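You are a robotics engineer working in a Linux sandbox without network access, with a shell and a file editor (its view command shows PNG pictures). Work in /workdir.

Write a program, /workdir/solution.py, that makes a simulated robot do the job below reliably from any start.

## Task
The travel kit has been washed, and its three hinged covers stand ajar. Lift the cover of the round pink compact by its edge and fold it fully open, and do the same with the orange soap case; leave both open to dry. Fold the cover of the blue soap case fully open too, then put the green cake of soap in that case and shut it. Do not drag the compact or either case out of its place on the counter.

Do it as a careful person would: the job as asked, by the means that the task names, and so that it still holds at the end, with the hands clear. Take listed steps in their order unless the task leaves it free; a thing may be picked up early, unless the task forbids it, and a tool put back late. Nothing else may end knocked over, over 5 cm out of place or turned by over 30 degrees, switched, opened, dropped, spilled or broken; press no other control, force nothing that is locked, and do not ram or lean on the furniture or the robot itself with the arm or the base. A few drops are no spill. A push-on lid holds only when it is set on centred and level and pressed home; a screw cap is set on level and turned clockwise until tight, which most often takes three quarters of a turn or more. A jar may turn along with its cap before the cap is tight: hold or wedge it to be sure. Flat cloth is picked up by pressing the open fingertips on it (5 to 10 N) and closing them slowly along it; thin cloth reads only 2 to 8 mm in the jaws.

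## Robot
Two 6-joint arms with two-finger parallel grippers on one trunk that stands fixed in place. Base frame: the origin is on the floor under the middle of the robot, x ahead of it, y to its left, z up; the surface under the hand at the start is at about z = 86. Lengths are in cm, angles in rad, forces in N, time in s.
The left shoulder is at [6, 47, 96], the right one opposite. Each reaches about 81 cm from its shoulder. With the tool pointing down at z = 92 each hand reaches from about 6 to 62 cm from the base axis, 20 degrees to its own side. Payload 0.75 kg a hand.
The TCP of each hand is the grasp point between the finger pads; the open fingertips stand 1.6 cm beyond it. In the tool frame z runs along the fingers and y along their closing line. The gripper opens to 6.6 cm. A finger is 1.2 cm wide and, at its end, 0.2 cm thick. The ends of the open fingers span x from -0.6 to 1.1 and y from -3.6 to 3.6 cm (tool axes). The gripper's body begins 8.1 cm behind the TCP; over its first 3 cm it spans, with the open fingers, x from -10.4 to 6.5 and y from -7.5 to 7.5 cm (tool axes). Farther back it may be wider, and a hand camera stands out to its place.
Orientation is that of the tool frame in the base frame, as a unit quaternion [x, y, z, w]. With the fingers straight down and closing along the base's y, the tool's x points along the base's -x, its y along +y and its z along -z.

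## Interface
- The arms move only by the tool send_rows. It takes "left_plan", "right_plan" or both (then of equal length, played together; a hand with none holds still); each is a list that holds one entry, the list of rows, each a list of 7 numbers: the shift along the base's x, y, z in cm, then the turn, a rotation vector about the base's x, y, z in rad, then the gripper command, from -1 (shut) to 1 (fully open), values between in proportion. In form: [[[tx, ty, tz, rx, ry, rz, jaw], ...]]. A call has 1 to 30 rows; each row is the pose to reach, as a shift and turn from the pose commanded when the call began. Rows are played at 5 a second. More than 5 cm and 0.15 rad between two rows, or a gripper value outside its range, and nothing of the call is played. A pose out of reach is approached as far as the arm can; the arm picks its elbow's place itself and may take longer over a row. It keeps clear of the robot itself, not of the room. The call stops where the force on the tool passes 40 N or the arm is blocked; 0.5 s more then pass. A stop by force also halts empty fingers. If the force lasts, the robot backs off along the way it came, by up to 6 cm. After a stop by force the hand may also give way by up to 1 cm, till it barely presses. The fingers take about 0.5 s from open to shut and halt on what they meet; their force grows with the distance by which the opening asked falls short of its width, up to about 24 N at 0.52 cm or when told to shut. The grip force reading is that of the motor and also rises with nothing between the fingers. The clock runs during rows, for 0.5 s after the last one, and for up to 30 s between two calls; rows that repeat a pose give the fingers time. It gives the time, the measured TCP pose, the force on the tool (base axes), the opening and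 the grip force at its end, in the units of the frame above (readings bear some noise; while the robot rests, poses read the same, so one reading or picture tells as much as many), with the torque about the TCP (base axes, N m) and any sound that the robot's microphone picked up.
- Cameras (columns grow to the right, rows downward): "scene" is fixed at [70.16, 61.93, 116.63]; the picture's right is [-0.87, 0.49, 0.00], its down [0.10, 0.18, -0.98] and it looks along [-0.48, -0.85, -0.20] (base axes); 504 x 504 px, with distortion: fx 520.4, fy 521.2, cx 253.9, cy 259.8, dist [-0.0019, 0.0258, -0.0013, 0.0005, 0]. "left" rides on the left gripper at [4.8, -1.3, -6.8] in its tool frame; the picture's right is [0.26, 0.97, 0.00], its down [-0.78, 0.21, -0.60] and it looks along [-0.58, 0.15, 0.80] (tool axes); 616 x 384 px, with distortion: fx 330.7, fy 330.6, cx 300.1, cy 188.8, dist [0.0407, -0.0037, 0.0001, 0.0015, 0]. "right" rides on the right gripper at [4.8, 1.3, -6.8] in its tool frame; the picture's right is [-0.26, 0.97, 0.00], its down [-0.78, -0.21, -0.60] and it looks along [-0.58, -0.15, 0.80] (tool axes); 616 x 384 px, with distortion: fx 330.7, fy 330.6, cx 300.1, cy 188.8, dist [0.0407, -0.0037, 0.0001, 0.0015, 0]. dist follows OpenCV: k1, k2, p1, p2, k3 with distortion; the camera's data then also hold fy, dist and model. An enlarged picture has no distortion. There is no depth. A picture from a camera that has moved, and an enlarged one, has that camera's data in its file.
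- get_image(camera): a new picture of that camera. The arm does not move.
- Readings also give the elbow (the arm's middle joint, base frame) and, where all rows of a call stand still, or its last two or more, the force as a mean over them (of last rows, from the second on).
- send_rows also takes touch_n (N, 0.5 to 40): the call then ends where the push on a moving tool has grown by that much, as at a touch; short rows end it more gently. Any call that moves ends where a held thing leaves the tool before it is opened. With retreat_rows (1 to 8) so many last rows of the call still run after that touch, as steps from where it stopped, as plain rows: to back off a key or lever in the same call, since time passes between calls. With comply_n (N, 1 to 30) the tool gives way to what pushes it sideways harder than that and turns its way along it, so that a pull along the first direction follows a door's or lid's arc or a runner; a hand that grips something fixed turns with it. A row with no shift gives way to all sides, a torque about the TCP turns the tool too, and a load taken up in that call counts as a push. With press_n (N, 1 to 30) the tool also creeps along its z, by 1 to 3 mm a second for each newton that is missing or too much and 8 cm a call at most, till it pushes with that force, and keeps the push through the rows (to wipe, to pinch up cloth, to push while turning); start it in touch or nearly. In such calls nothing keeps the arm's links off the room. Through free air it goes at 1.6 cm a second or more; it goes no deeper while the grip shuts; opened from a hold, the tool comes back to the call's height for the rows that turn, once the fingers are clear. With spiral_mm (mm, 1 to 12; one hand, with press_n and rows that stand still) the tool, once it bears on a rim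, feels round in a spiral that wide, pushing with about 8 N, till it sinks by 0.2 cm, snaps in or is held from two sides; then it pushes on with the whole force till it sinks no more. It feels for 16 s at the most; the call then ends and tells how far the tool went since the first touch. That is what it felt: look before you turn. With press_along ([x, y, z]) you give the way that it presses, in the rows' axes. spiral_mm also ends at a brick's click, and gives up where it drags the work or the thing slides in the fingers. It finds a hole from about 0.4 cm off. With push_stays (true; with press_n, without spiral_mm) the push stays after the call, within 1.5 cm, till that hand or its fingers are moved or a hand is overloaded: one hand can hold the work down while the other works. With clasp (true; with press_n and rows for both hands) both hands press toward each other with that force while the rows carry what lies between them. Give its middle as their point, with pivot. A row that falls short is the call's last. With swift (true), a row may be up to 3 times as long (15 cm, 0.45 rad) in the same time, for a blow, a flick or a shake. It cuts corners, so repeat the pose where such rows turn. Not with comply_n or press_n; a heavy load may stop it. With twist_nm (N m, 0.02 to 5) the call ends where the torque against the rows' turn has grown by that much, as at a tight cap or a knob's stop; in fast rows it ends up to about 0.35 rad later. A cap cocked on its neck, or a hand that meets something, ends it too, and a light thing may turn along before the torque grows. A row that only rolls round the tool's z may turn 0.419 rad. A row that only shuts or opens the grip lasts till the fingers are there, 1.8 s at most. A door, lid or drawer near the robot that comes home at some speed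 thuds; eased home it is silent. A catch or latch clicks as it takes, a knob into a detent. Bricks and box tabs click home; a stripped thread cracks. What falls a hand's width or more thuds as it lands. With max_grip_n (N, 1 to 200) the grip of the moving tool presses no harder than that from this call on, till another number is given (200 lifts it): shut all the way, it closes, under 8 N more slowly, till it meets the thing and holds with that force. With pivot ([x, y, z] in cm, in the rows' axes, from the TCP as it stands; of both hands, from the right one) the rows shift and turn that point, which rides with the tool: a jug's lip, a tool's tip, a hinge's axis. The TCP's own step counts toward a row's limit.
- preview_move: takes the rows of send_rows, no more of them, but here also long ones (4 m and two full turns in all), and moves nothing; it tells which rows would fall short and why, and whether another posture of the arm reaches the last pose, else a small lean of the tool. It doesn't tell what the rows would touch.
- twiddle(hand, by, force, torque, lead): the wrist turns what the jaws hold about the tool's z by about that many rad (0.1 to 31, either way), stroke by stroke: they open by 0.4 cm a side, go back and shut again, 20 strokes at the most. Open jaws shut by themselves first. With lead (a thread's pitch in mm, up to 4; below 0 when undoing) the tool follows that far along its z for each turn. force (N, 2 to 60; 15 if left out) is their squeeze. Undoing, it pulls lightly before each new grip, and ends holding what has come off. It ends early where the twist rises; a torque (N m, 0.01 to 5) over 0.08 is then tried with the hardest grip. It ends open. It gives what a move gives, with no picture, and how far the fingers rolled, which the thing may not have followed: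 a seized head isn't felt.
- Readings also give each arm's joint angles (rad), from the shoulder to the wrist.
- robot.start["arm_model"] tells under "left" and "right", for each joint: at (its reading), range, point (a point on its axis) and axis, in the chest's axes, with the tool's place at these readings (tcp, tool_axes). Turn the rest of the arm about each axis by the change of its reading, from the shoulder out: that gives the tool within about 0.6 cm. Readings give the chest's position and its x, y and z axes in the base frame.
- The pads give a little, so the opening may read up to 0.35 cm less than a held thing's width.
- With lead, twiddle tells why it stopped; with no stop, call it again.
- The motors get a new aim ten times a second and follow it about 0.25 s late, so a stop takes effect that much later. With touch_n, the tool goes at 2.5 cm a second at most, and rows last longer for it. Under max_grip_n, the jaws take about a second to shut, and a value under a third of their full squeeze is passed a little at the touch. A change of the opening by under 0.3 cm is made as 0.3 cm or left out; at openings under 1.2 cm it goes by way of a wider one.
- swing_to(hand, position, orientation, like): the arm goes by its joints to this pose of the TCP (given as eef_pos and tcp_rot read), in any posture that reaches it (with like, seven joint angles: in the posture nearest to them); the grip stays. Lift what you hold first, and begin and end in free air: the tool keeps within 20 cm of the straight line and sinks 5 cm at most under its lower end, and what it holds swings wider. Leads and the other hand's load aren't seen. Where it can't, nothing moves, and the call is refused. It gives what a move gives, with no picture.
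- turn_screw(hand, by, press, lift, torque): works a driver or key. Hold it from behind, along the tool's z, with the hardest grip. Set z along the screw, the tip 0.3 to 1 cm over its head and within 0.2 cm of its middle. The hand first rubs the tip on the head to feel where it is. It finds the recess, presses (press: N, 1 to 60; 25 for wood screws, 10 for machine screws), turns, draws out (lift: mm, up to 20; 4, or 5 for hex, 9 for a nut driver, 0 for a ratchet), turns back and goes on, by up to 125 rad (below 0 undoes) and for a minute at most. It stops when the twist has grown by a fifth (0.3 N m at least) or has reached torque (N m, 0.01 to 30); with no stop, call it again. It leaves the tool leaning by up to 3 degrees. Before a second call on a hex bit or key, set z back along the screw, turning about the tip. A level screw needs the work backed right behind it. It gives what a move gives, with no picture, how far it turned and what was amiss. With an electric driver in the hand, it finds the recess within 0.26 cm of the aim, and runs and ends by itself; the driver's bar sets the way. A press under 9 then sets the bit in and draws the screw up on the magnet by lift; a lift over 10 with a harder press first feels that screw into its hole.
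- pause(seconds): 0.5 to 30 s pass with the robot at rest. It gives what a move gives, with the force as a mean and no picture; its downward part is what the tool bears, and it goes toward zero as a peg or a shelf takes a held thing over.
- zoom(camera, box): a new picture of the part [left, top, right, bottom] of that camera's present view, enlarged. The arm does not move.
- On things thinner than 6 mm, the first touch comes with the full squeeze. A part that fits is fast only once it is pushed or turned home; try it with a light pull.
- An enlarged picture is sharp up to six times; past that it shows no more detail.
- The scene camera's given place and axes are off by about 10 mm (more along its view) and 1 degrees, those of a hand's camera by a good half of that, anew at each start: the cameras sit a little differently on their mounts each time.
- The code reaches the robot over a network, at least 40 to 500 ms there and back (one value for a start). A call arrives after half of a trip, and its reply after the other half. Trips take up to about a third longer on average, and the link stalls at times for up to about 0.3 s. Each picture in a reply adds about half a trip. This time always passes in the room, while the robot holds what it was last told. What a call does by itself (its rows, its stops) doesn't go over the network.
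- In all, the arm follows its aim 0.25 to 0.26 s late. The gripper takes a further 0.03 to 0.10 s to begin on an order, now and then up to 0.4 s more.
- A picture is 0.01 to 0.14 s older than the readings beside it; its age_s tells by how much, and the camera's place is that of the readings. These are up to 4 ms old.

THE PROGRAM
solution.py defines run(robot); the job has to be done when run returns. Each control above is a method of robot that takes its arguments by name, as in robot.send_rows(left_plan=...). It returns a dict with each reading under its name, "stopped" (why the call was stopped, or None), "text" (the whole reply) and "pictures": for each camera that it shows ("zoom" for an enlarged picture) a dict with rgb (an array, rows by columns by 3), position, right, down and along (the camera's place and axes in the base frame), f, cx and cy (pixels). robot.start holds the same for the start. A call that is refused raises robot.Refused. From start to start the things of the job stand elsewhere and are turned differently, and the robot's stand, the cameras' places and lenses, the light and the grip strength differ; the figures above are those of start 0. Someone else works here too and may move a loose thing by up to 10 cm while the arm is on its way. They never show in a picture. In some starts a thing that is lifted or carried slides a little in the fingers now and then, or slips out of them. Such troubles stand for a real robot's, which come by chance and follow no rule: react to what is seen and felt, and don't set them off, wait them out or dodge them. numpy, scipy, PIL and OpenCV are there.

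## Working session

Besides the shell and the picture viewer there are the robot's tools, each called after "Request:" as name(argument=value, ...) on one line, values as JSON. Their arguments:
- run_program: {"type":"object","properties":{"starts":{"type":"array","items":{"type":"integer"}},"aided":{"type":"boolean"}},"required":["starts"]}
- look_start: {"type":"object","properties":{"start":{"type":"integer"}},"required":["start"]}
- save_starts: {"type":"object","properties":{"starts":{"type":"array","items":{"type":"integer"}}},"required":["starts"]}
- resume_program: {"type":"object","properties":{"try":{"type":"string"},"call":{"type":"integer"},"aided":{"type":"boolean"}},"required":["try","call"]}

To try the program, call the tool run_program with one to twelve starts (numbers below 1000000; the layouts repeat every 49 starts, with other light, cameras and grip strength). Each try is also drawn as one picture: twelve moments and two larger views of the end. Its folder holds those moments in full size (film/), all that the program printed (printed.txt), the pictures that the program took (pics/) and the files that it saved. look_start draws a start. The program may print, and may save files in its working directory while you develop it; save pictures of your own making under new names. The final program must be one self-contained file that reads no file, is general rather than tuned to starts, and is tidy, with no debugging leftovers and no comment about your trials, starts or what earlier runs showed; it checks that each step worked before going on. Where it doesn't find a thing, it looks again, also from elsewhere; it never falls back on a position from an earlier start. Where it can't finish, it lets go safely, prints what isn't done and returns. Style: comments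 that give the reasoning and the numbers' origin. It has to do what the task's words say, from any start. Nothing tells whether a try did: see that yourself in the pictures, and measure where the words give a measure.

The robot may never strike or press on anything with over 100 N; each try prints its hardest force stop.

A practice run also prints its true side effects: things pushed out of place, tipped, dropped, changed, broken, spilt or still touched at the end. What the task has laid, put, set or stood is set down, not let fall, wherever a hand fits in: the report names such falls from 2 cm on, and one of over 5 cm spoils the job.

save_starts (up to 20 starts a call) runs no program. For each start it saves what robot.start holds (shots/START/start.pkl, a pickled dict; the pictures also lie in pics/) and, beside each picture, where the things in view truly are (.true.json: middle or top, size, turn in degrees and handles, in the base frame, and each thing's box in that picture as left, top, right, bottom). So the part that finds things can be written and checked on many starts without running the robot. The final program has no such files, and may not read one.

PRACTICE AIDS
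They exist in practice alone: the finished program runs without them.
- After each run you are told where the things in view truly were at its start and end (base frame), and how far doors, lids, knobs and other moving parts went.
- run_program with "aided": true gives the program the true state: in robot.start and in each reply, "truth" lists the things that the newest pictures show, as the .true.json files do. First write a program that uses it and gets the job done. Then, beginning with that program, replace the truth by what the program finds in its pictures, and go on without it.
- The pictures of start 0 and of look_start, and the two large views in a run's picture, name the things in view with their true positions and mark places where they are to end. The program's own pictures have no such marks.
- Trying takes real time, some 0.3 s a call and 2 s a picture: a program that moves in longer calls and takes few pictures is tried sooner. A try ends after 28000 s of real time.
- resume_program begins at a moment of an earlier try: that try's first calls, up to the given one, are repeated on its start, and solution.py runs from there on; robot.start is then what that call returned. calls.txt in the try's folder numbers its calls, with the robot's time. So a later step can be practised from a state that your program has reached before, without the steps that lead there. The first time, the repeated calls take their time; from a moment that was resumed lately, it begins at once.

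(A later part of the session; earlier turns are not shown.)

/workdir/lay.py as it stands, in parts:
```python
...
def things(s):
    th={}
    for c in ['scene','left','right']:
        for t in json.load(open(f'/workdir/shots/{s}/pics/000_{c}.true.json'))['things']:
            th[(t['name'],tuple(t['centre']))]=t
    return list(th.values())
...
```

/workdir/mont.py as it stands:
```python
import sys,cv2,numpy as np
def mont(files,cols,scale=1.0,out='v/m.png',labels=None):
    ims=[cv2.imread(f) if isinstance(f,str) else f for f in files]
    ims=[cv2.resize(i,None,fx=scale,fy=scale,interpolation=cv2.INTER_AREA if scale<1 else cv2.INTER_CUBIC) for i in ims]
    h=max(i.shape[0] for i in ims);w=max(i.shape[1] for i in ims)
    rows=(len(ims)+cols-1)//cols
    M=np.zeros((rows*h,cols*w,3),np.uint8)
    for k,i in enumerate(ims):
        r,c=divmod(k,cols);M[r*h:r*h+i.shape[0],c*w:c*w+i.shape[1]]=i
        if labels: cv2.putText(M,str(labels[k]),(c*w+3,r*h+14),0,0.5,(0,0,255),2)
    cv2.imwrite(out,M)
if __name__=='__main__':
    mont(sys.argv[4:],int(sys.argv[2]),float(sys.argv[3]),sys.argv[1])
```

```bash
cd /workdir && python3 -c "
import json
t=json.load(open('shots/0/pics/000_scene.true.json'))
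for x in (t if isinstance(t,list) else t['things']): print(x)
" | cut -c1-420; ls shots/0 shots/0/pics; python3 -c "
import pickle
s=pickle.load(open('/workdir/shots/0/start.pkl','rb'));print(s.keys());print(s['arm_model']['left'])"
```

```text
{'name': 'compact lid', 'centre': [47.8, -25.0, 90.0], 'handles': [[45.4, -25.0, 92.6]], 'moves': 'turns', 'axis': [0.0, 1.0, 0.0], 'pivot': [49.8, -25.0, 87.1], 'now': 50.0, 'shut_open': [0.0, 125.0], 'box': [108, 300, 136, 336]}
{'name': 'soap case lid', 'centre': [57.1, -5.5, 91.5], 'handles': [[55.5, -8.4, 93.1]], 'moves': 'turns', 'axis': [-0.87, 0.5, 0.0], 'pivot': [58.5, -3.1, 89.3], 'now': 29.8, 'shut_open': [0.0, 130.0], 'box': [46, 334, 132, 379]}
{'name': 'soap case lid', 'centre': [37.0, 8.0, 91.5], 'handles': [[33.6, 8.0, 93.1]], 'moves': 'turns', 'axis': [0.0, 1.0, 0.0], 'pivot': [39.7, 8.0, 89.3], 'now': 29.8, 'shut_open': [0.0, 130.0], 'box': [241, 336, 316, 395]}
{'name': 'cake of soap', 'centre': [37.7, -12.3, 87.3], 'size': [8.0, 5.2, 2.6], 'yaw': 107.0, 'tilt': 0, 'foot_top_z': [86.0, 88.6], 'box': [184, 331, 229, 359]}
{'name': 'soap case', 'centre': [56.8, -6.1, 87.6], 'size': [10.0, 6.8, 3.2], 'yaw': -30.0, 'tilt': 0, 'foot_top_z': [86.0, 89.2], 'box': [48, 361, 136, 403]}
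{'name': 'soap case', 'centre': [36.3, 8.0, 87.6], 'size': [10.0, 6.8, 3.2], 'yaw': -90.0, 'tilt': 0, 'foot_top_z': [86.0, 89.2], 'box': [243, 371, 323, 421]}
{'name': 'powder compact', 'centre': [46.3, -25.0, 86.5], 'size': [7.0, 7.0, 1.0], 'yaw': -90.0, 'tilt': 0, 'foot_top_z': [86.0, 87.0], 'box': [117, 326, 151, 345]}
{'name': 'press stud', 'centre': [56.6, 16.5, 86.7], 'size': [1.6, 1.6, 0.7], 'yaw': -96.0, 'tilt': 0, 'foot_top_z': [86.4, 87.1], 'box': [142, 471, 159, 485]}
{'name': 'press stud', 'centre': [56.5, 19.2, 86.7], 'size': [1.6, 1.6, 0.7], 'yaw': -100.0, 'tilt': 0, 'foot_top_z': [86.4, 87.1], 'box': [152, 486, 169, 502]}
{'name': 'press stud', 'centre': [56.8, 21.8, 86.7], 'size': [1.6, 1.6, 0.7], 'yaw': -88.0, 'tilt': 0, 'foot_top_z': [86.4, 87.1], 'box': [159, 504, 177, 520]}
{'name': 'press stud', 'centre': [59.1, 16.6, 86.7], 'size': [1.6, 1.6, 0.7], 'yaw': -91.0, 'tilt': 0, 'foot_top_z': [86.4, 87.1], 'box': [117, 480, 134, 494]}
{'name': 'stud tray', 'centre': [58.9, 18.0, 86.7], 'size': [12.0, 9.0, 1.4], 'yaw': -90.0, 'tilt': 0, 'foot_top_z': [86.0, 87.4], 'box': [65, 443, 203, 520]}
{'name': 'press stud', 'centre': [59.1, 19.4, 86.7], 'size': [1.6, 1.6, 0.7], 'yaw': -100.0, 'tilt': 0, 'foot_top_z': [86.4, 87.1], 'box': [125, 496, 144, 512]}
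{'name': 'press stud', 'centre': [59.2, 21.9, 86.7], 'size': [1.6, 1.6, 0.7], 'yaw': -99.0, 'tilt': 0, 'foot_top_z': [86.4, 87.1], 'box': [134, 513, 152, 520]}
{'name': 'tailor chalk', 'centre': [54.9, 30.9, 86.3], 'size': [3.7, 3.5, 0.7], 'yaw': 20.0, 'tilt': 0, 'foot_top_z': [86.0, 86.7]}
{'name': 'measuring jug', 'centre': [56.2, -50.0, 93.2], 'size': [17.3, 12.0, 14.5], 'yaw': -60.0, 'tilt': 0, 'foot_top_z': [86.0, 100.5], 'handles': [[60.3, -56.9, 94.0]], 'box': [13, 236, 80, 317]}
shots/0:
pics
start.pkl

shots/0/pics:
000_left.json
000_left.png
000_left.true.json
000_right.json
000_right.png
000_right.true.json
000_scene.json
000_scene.png
000_scene.true.json
dict_keys(['stopped', 'text', 'time_s', 'left_eef_pos', 'left_tcp_rot', 'left_wrist_force', 'left_moment', 'left_finger_gap', 'left_gripper_force', 'left_joint angles', 'left_elbow', 'right_eef_pos', 'right_tcp_rot', 'right_wrist_force', 'right_moment', 'right_finger_gap', 'right_gripper_force', 'right_joint angles', 'right_elbow', 'chest position', 'chest axes', 'pictures', 'arm_model'])
{'at': [1.04999, 0.28135, 0.0, 1.04912, 0.00157, 1.82352, 1.04824], 'range': [[-3.05433, 3.05433], [-1.81514, 1.22173], [0.0, 0.0], [0.03491, 3.10669], [-3.05433, 3.05433], [-1.8326, 2.19911], [-3.05433, 3.05433]], 'point': [[6.0, 47.0, -4.81], [6.0, 47.0, 0.0], [6.0, 47.0, 0.0], [12.99, 34.81, 27.17], [22.66, 17.96, 31.93], [27.49, 9.54, 34.31], [27.41, 9.64, 23.83]], 'axis': [[0.0, 0.0, -1.0], [0.8674, 0.4976, 0.0], [0.0, 0.0, 0.0], [0.8674, 0.4976, 0.0], [-0.4833, 0.8425, -0.238], [0.8676, 0.4972, -0.0015], [0.0075, -0.01, 0.9999]], 'slides': [False, False, False, False, False, False, False], 'tcp': [27.35, 9.74, 14.33], 'tool_axes': [[-1.0, 0.0013, 0.0067], [0.0014, 0.9999, 0.01], [-0.0067, 0.01, -0.9999]]}
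```

```bash
cd /workdir && python3 -c "
import json,pickle,glob
import numpy as np
from lay import things
L=pickle.load(open('layouts.pkl','rb'))
names={}
for s in range(60):
    o=L[s%49]
    for t in things(s):
        names.setdefault(t['name'],[]).append((s,np.round(np.array(t['centre'])-[*o['compact'][:2],0],1).tolist(),t))
for n,v in names.items():
    if n in('press stud','soap case','cake of soap','compact lid','soap case lid','powder compact'):continue
    c=np.array([x[1] for x in v]);print(n,len(v),c.min(0),c.max(0),{k:v[0][2][k] for k in v[0][2] if k not in('name','box')})
for s in range(49):
    o=L[s];c=np.array(o['compact'][:2])
    tr=[x[1][:2] for x in names['stud tray'] if x[0]%49==s][:1]
    lv=[x[1] for n in names if 'lever' in n for x in names[n] if x[0]%49==s][:1]
    print(s,c,'blue',np.round(np.array(o['blue'][:2])-c,1),o['blue'][2],'soap',np.round(np.array(o['soap'][:2])-c,1),o['soap'][2],'tray',tr,'lever',lv)
"
```

```text
stud tray 58 [ 1.3 31.7 86.7] [21.1 49.2 86.7] {'centre': [58.9, 18.0, 86.7], 'size': [12.0, 9.0, 1.4], 'yaw': -90.0, 'tilt': 0, 'foot_top_z': [86.0, 87.4]}
tailor chalk 31 [-1.9 44.6 86.3] [14.1 62.1 86.3] {'centre': [54.9, 30.9, 86.3], 'size': [3.7, 3.5, 0.7], 'yaw': 20.0, 'tilt': 0, 'foot_top_z': [86.0, 86.7]}
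measuring jug 24 [  9.8 -25.1  93.2] [  9.9 -25.   93.2] {'centre': [56.2, -50.0, 93.2], 'size': [17.3, 12.0, 14.5], 'yaw': -60.0, 'tilt': 0, 'foot_top_z': [86.0, 100.5], 'handles': [[60.3, -56.9, 94.0]]}
folded glasses 20 [  6.9 -47.   88.1] [  6.9 -47.   88.1] {'centre': [59.4, -62.0, 88.1], 'size': [13.8, 5.0, 4.1], 'yaw': -85.0, 'tilt': 0, 'foot_top_z': [86.0, 90.1]}
silver bangle 20 [  7.9 -63.   86.6] [  7.9 -63.   86.6] {'centre': [60.4, -78.0, 86.6], 'size': [6.8, 6.8, 1.2], 'yaw': 0.0, 'tilt': 0, 'foot_top_z': [86.0, 87.2]}
cleaner start button 7 [ 14.7 -70.   88.6] [ 18.7 -70.   88.6] {'centre': [67.3, -85.0, 88.6], 'handles': [[66.9, -85.0, 88.6]], 'moves': 'slides', 'axis': [1.0, 0.0, 0.0], 'now': -0.0, 'shut_open': [0.0, 0.3]}
soaking bowl 6 [  4.3 -85.   90. ] [  8.3 -85.   90. ] {'centre': [56.9, -85.0, 90.0], 'size': [21.6, 21.1, 8.1], 'yaw': -90.0, 'tilt': 0, 'foot_top_z': [86.0, 94.1]}
tank lid 1 [ 27.1 -63.   98.1] [ 27.1 -63.   98.1] {'centre': [76.8, -63.0, 98.1], 'handles': [[71.9, -63.0, 100.8]], 'moves': 'turns', 'axis': [0.0, 1.0, 0.0], 'pivot': [83.4, -63.0, 98.4], 'now': -0.0, 'shut_open': [0.0, 105.0]}
ultrasonic cleaner 1 [ 25.7 -63.   91.7] [ 25.7 -63.   91.7] {'centre': [75.4, -63.0, 91.7], 'size': [22.0, 16.0, 11.5], 'yaw': -90.0, 'tilt': 0, 'foot_top_z': [86.0, 97.5]}
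sponge 1 [  -4.7 -100.    87.6] [  -4.7 -100.    87.6] {'centre': [45.0, -100.0, 87.6], 'corners': [[49.5, -97.0, 86.3], [40.5, -97.0, 86.3], [40.5, -103.0, 86.3], [49.5, -103.0, 88.9]], 'top_z': 89.2}
thimble 1 [ 3.9 76.2 87.1] [ 3.9 76.2 87.1] {'centre': [48.9, 45.0, 87.1], 'size': [1.9, 1.9, 2.2], 'yaw': 0.0, 'tilt': 0, 'foot_top_z': [86.0, 88.2]}
thread spool 7 [ 1.9 53.1 88.6] [13.9 71.2 88.6] {'centre': [50.9, 39.0, 88.6], 'size': [3.0, 3.0, 5.2], 'yaw': 0.0, 'tilt': 0, 'foot_top_z': [86.0, 91.2]}
leather tab 2 [ 6.9 86.2 86.2] [13.9 87.2 86.2] {'centre': [51.9, 55.0, 86.2], 'size': [13.0, 3.6, 0.4], 'yaw': -86.0, 'tilt': 0, 'foot_top_z': [86.0, 86.4]}
bobbin 3 [13.9 51.4 86.6] [13.9 64.2 86.6] {'centre': [58.9, 33.0, 86.6], 'size': [2.2, 2.1, 1.2], 'yaw': 0.0, 'tilt': 0, 'foot_top_z': [86.0, 87.2]}
dosing cup 17 [19.9 -9.  89. ] [19.9 -9.  89. ] {'centre': [64.9, -22.6, 89.0], 'size': [5.8, 5.7, 6.0], 'yaw': 0.0, 'tilt': 0, 'foot_top_z': [86.0, 92.0]}
press lever 14 [ 15.1  23.9 114.3] [ 22.7  34.  114.3] {'centre': [67.7, 14.0, 114.3], 'handles': [[63.1, 14.0, 117.2]], 'moves': 'turns', 'axis': [0.0, -1.0, 0.0], 'pivot': [81.1, 14.0, 107.2], 'now': -0.0, 'shut_open': [0.0, 38.0]}
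platform top drawer 1 [10.4 -5.  70.6] [10.4 -5.  70.6] {'centre': [44.2, -25.0, 70.6], 'handles': [[21.5, -25.0, 73.2]], 'moves': 'slides', 'axis': [-1.0, 0.0, 0.0], 'now': 0.0, 'shut_open': [0.0, 34.6]}
0 [ 46.3 -25. ] blue [10.5 18.9] -30.0 soap [-8.6 12.7] 107.0 tray [[12.6, 43.0]] lever []
1 [ 52.5 -15. ] blue [ 4. 19.] -142.0 soap [-12.    1.6] 13.0 tray [[1.4, 43.0]] lever []
2 [49.7  0. ] blue [11.8 14.8] 145.0 soap [-13.8  13. ] 31.0 tray [[4.2, 43.0]] lever [[18.0, 34.0, 114.3]]
3 [ 45.  -16.3] blue [ 5.2 19.8] 52.0 soap [-11.4  15.2] 163.0 tray [[8.9, 34.3]] lever [[22.7, 25.3, 114.3]]
4 [ 45.  -31.2] blue [ 0.3 17.3] 6.0 soap [-21.2   4.4] -53.0 tray [[8.9, 49.2]] lever []
5 [ 45.  -13.6] blue [ 2.2 16.1] -91.0 soap [-19.5  14. ] 110.0 tray [[8.9, 36.6]] lever [[22.7, 27.6, 114.3]]
6 [ 56.8 -25. ] blue [ 1.6 22.4] -100.0 soap [-18.1  12. ] -118.0 tray [[2.1, 43.0]] lever []
7 [ 50.  -14.1] blue [ 7.9 15.4] -50.0 soap [-12.7   3.6] -131.0 tray [[8.9, 32.1]] lever []
8 [ 45.  -15.5] blue [ 8.1 24.3] 31.0 soap [-9.7 17.3] 179.0 tray [[8.9, 38.5]] lever [[22.7, 29.5, 114.3]]
9 [ 34.1 -20. ] blue [ 1.4 26.2] -116.0 soap [-9.8 17. ] -49.0 tray [[19.8, 43.0]] lever []
10 [ 51.4 -30. ] blue [11.2 14.5] -112.0 soap [-9.7  7. ] -32.0 tray [[2.5, 43.0]] lever [[16.3, 34.0, 114.3]]
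11 [ 42.8 -25. ] blue [ 0.9 28.2] -65.0 soap [-8.6 16.1] -86.0 tray [[16.1, 43.0]] lever []
12 [ 50.  -16.4] blue [ 2.3 17.4] -35.0 soap [-13.4  12.6] 135.0 tray [[8.9, 34.4]] lever []
13 [ 45.  -16.6] blue [ 7.9 19. ] -135.0 soap [-15.7  15.8] -38.0 tray [[8.9, 39.6]] lever [[22.7, 30.6, 114.3]]
14 [ 33.8 -20. ] blue [ 8.3 12.9] 104.0 soap [-7.6  6. ] -90.0 tray [[20.1, 43.0]] lever []
15 [45. -4.] blue [11.8 18.6] 113.0 soap [-11.8  11.8] 67.0 tray [[8.9, 32.0]] lever []
16 [ 36.1 -20. ] blue [ 2.9 20.5] -143.0 soap [-11.6  10.1] -34.0 tray [[17.8, 43.0]] lever []
17 [45. -9.] blue [-3.6 19. ] 81.0 soap [-14.7  16.3] 89.0 tray [[8.9, 37.0]] lever []
18 [52.6  0. ] blue [ 6.3 13.1] 138.0 soap [-14.9   3.3] 65.0 tray [[1.3, 43.0]] lever [[15.1, 34.0, 114.3]]
19 [ 45.  -14.2] blue [ 3.5 20.2] -38.0 soap [-20.6  10.5] -24.0 tray [[8.9, 37.2]] lever []
20 [ 50.5 -20. ] blue [ 2.1 11.9] 131.0 soap [-11.1   7.1] -43.0 tray [[3.4, 43.0]] lever [[17.2, 34.0, 114.3]]
21 [ 46.1 -15. ] blue [ 5.5 25. ] 129.0 soap [-13.2   8.7] 93.0 tray [[12.8, 43.0]] lever []
22 [48.2  0. ] blue [ 9.9 11.9] 98.0 soap [-3.1  8.5] 0.0 tray [[5.7, 43.0]] lever [[19.5, 34.0, 114.3]]
23 [ 45.  -16.8] blue [-2.3 19. ] -61.0 soap [-22.8  10.5] -88.0 tray [[8.9, 39.8]] lever []
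24 [ 41.5 -15. ] blue [ 3.2 18.9] -156.0 soap [-17.6   5.6] 84.0 tray [[12.4, 43.0]] lever []
25 [ 45. -14.] blue [11.4 15.4] 153.0 soap [-6.6 12.9] 120.0 tray [[8.9, 47.0]] lever []
26 [ 48.9 -15. ] blue [11.6 18.1] 172.0 soap [-9.   4.2] -2.0 tray [[5.0, 43.0]] lever []
27 [45.  -3.7] blue [-7.2 15.2] -15.0 soap [-21.9   9.3] -177.0 tray [[8.9, 31.7]] lever []
28 [ 50.  -15.1] blue [ 4.  17.7] 93.0 soap [-9.3 16.1] -115.0 tray [[8.9, 33.1]] lever []
29 [ 49. -20.] blue [ 1.6 24.6] -21.0 soap [-12.2   8.9] -128.0 tray [[4.9, 43.0]] lever []
30 [ 33.8 -25. ] blue [ 3.6 24.3] -149.0 soap [-8.7 16.9] -103.0 tray [[20.1, 43.0]] lever []
31 [45.  -4.8] blue [ 6.9 14.9] -20.0 soap [-12.   11.9] -73.0 tray [[8.9, 32.8]] lever []
32 [45.  -9.6] blue [-7.4 22.4] 174.0 soap [-13.3   2.1] -50.0 tray [[8.9, 32.6]] lever []
33 [ 49.5 -20. ] blue [ 7.5 11.4] 72.0 soap [-18.    6.8] -12.0 tray [[4.4, 43.0]] lever []
34 [45.  -4.9] blue [ 9.8 20.2] 5.0 soap [-11.1   5. ] -117.0 tray [[8.9, 32.9]] lever [[22.7, 23.9, 114.3]]
35 [ 32.8 -25. ] blue [ 8.  21.7] -136.0 soap [-1.5  9.8] -82.0 tray [[21.1, 43.0]] lever []
36 [ 45. -24.] blue [ 4.2 20.6] -166.0 soap [-11.3  12.4] -162.0 tray [[8.9, 47.0]] lever []
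37 [ 32.9 -20. ] blue [ 4.3 20.1] 62.0 soap [-8.7  9.2] -6.0 tray [[21.0, 43.0]] lever []
38 [ 45.  -13.4] blue [ 1.4 14.3] 68.0 soap [-21.6   5.9] 50.0 tray [[8.9, 36.4]] lever []
39 [ 38.4 -20. ] blue [ 4.2 10.7] 94.0 soap [-15.5   4.2] 67.0 tray [[15.5, 43.0]] lever []
40 [ 48.6 -15. ] blue [ 5.8 18.1] 42.0 soap [-15.1   3.9] -152.0 tray [[5.3, 43.0]] lever []
41 [ 41.4 -20. ] blue [ 5.2 16.3] 33.0 soap [-12.7   7.8] -55.0 tray [[17.5, 43.0]] lever []
42 [ 45.  -23.4] blue [ 8.1 20.4] 175.0 soap [-7.8 18.6] -139.0 tray [[8.9, 36.4]] lever []
43 [45.  -9.2] blue [ 7.9 21.6] 65.0 soap [-10.1  16.9] -89.0 tray [[8.9, 37.2]] lever [[22.7, 28.2, 114.3]]
44 [ 35.8 -20. ] blue [10.6 20.8] -138.0 soap [-9.  14.7] -16.0 tray [[18.1, 43.0]] lever []
45 [ 50.6 -25. ] blue [ 9.9 14.5] -88.0 soap [-13.3   2.7] -161.0 tray [[3.3, 43.0]] lever [[17.1, 34.0, 114.3]]
46 [45.  -9.6] blue [ 7.2 20.3] 0.0 soap [-13.4  17.3] -180.0 tray [[8.9, 32.6]] lever []
47 [ 50.  -13.4] blue [ 4.  20.8] 170.0 soap [-9.3  2.3] 129.0 tray [[8.9, 36.4]] lever []
48 [ 51.6 -10. ] blue [ 6.6 20.1] 69.0 soap [-10.7   3.3] -109.0 tray [[2.3, 43.0]] lever [[16.1, 34.0, 114.3]]
```

View /workdir/runs/010_start0/film.png

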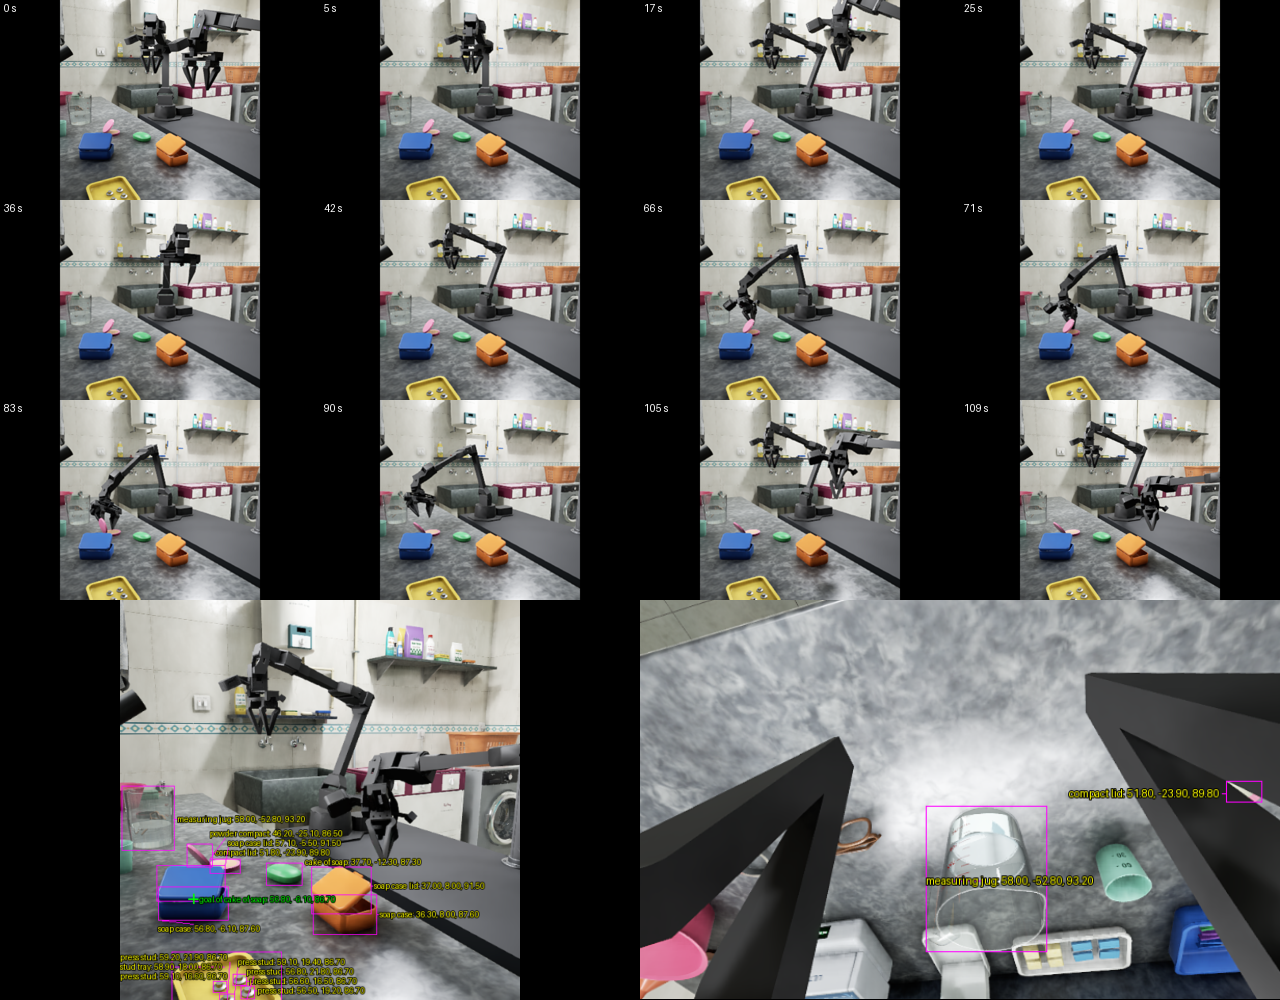

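```bash
cd /workdir && ls runs/010_start0/pics runs/010_start0 && python3 mont.py v/m.png 2 1.0 $(ls runs/010_start0/pics/*.png | grep -v '/000_' | head -6)
```

```text
runs/010_start0:
calls.txt
film
film.png
log.pkl
ov06_pink.jpg
ov07_pink.jpg
ov08_orange.jpg
pics
printed.txt
solution.py

runs/010_start0/pics:
000_left.json
000_left.png
000_right.json
000_right.png
000_scene.json
000_scene.png
009_left.json
009_left.png
012_left.json
012_left.png
014_left.json
014_left.png
019_right.json
019_right.png
022_right.json
022_right.png
025_right.json
025_right.png
031_right.json
031_right.png
062_right.json
062_right.png
067_left.json
067_left.png
```

View /workdir/v/m.png

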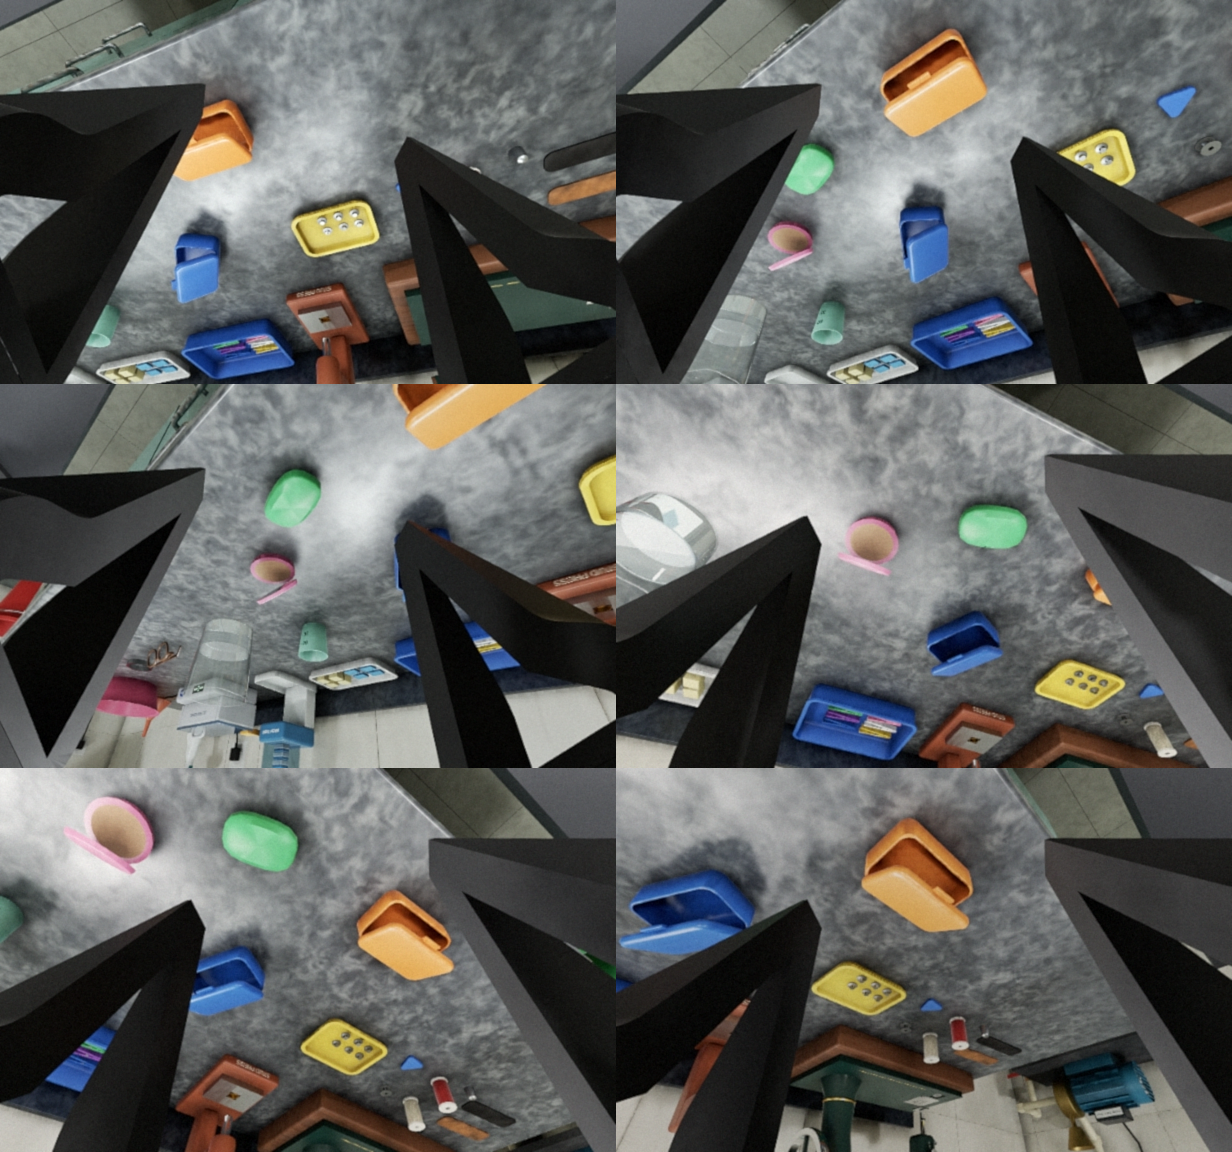

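Request:
look_start(start=34)

```text
time_s: 0.0
left_eef_pos: [29.11, 20.23, 110.41]
left_tcp_rot: [0.0, 1.0, 0.004, -0.004]
left_wrist_force: [-0.1, 0.6, -0.3]
left_moment: [0.0, -0.03, -0.02]
left_finger_gap: 6.59
left_gripper_force: 0.0
left_joint angles: [0.859, -0.002, 0.0, 1.428, 0.0, 1.728, 0.857]
left_elbow: [9.9, 42.5, 126.01]
right_eef_pos: [28.74, -4.01, 107.67]
right_tcp_rot: [0.0, 1.0, -0.006, -0.003]
right_wrist_force: [0.1, 0.4, -0.3]
right_moment: [0.05, -0.03, 0.0]
right_finger_gap: 6.59
right_gripper_force: 0.0
right_joint angles: [1.084, 0.527, 0.0, 0.749, 0.0, 1.88, 1.084]
right_elbow: [15.5, -29.09, 118.9]
chest position: [-0.0, 0.0, 96.0]
chest axes: [[1.0, 0.0, 0.0], [0.0, 1.0, 0.0], [0.0, 0.0, 1.0]]
pictures: runs/011_start34/pics/000_scene.png, runs/011_start34/pics/000_right.png, runs/011_start34/pics/000_left.png
```

```bash
cd /workdir && python3 mont.py v/m.png 3 0.9 runs/011_start34/pics/000_scene.png shots/34/pics/000_left.png shots/8/pics/000_scene.png shots/48/pics/000_scene.png shots/3/pics/000_scene.png shots/18/pics/000_scene.png
```

```text
(no output)
```

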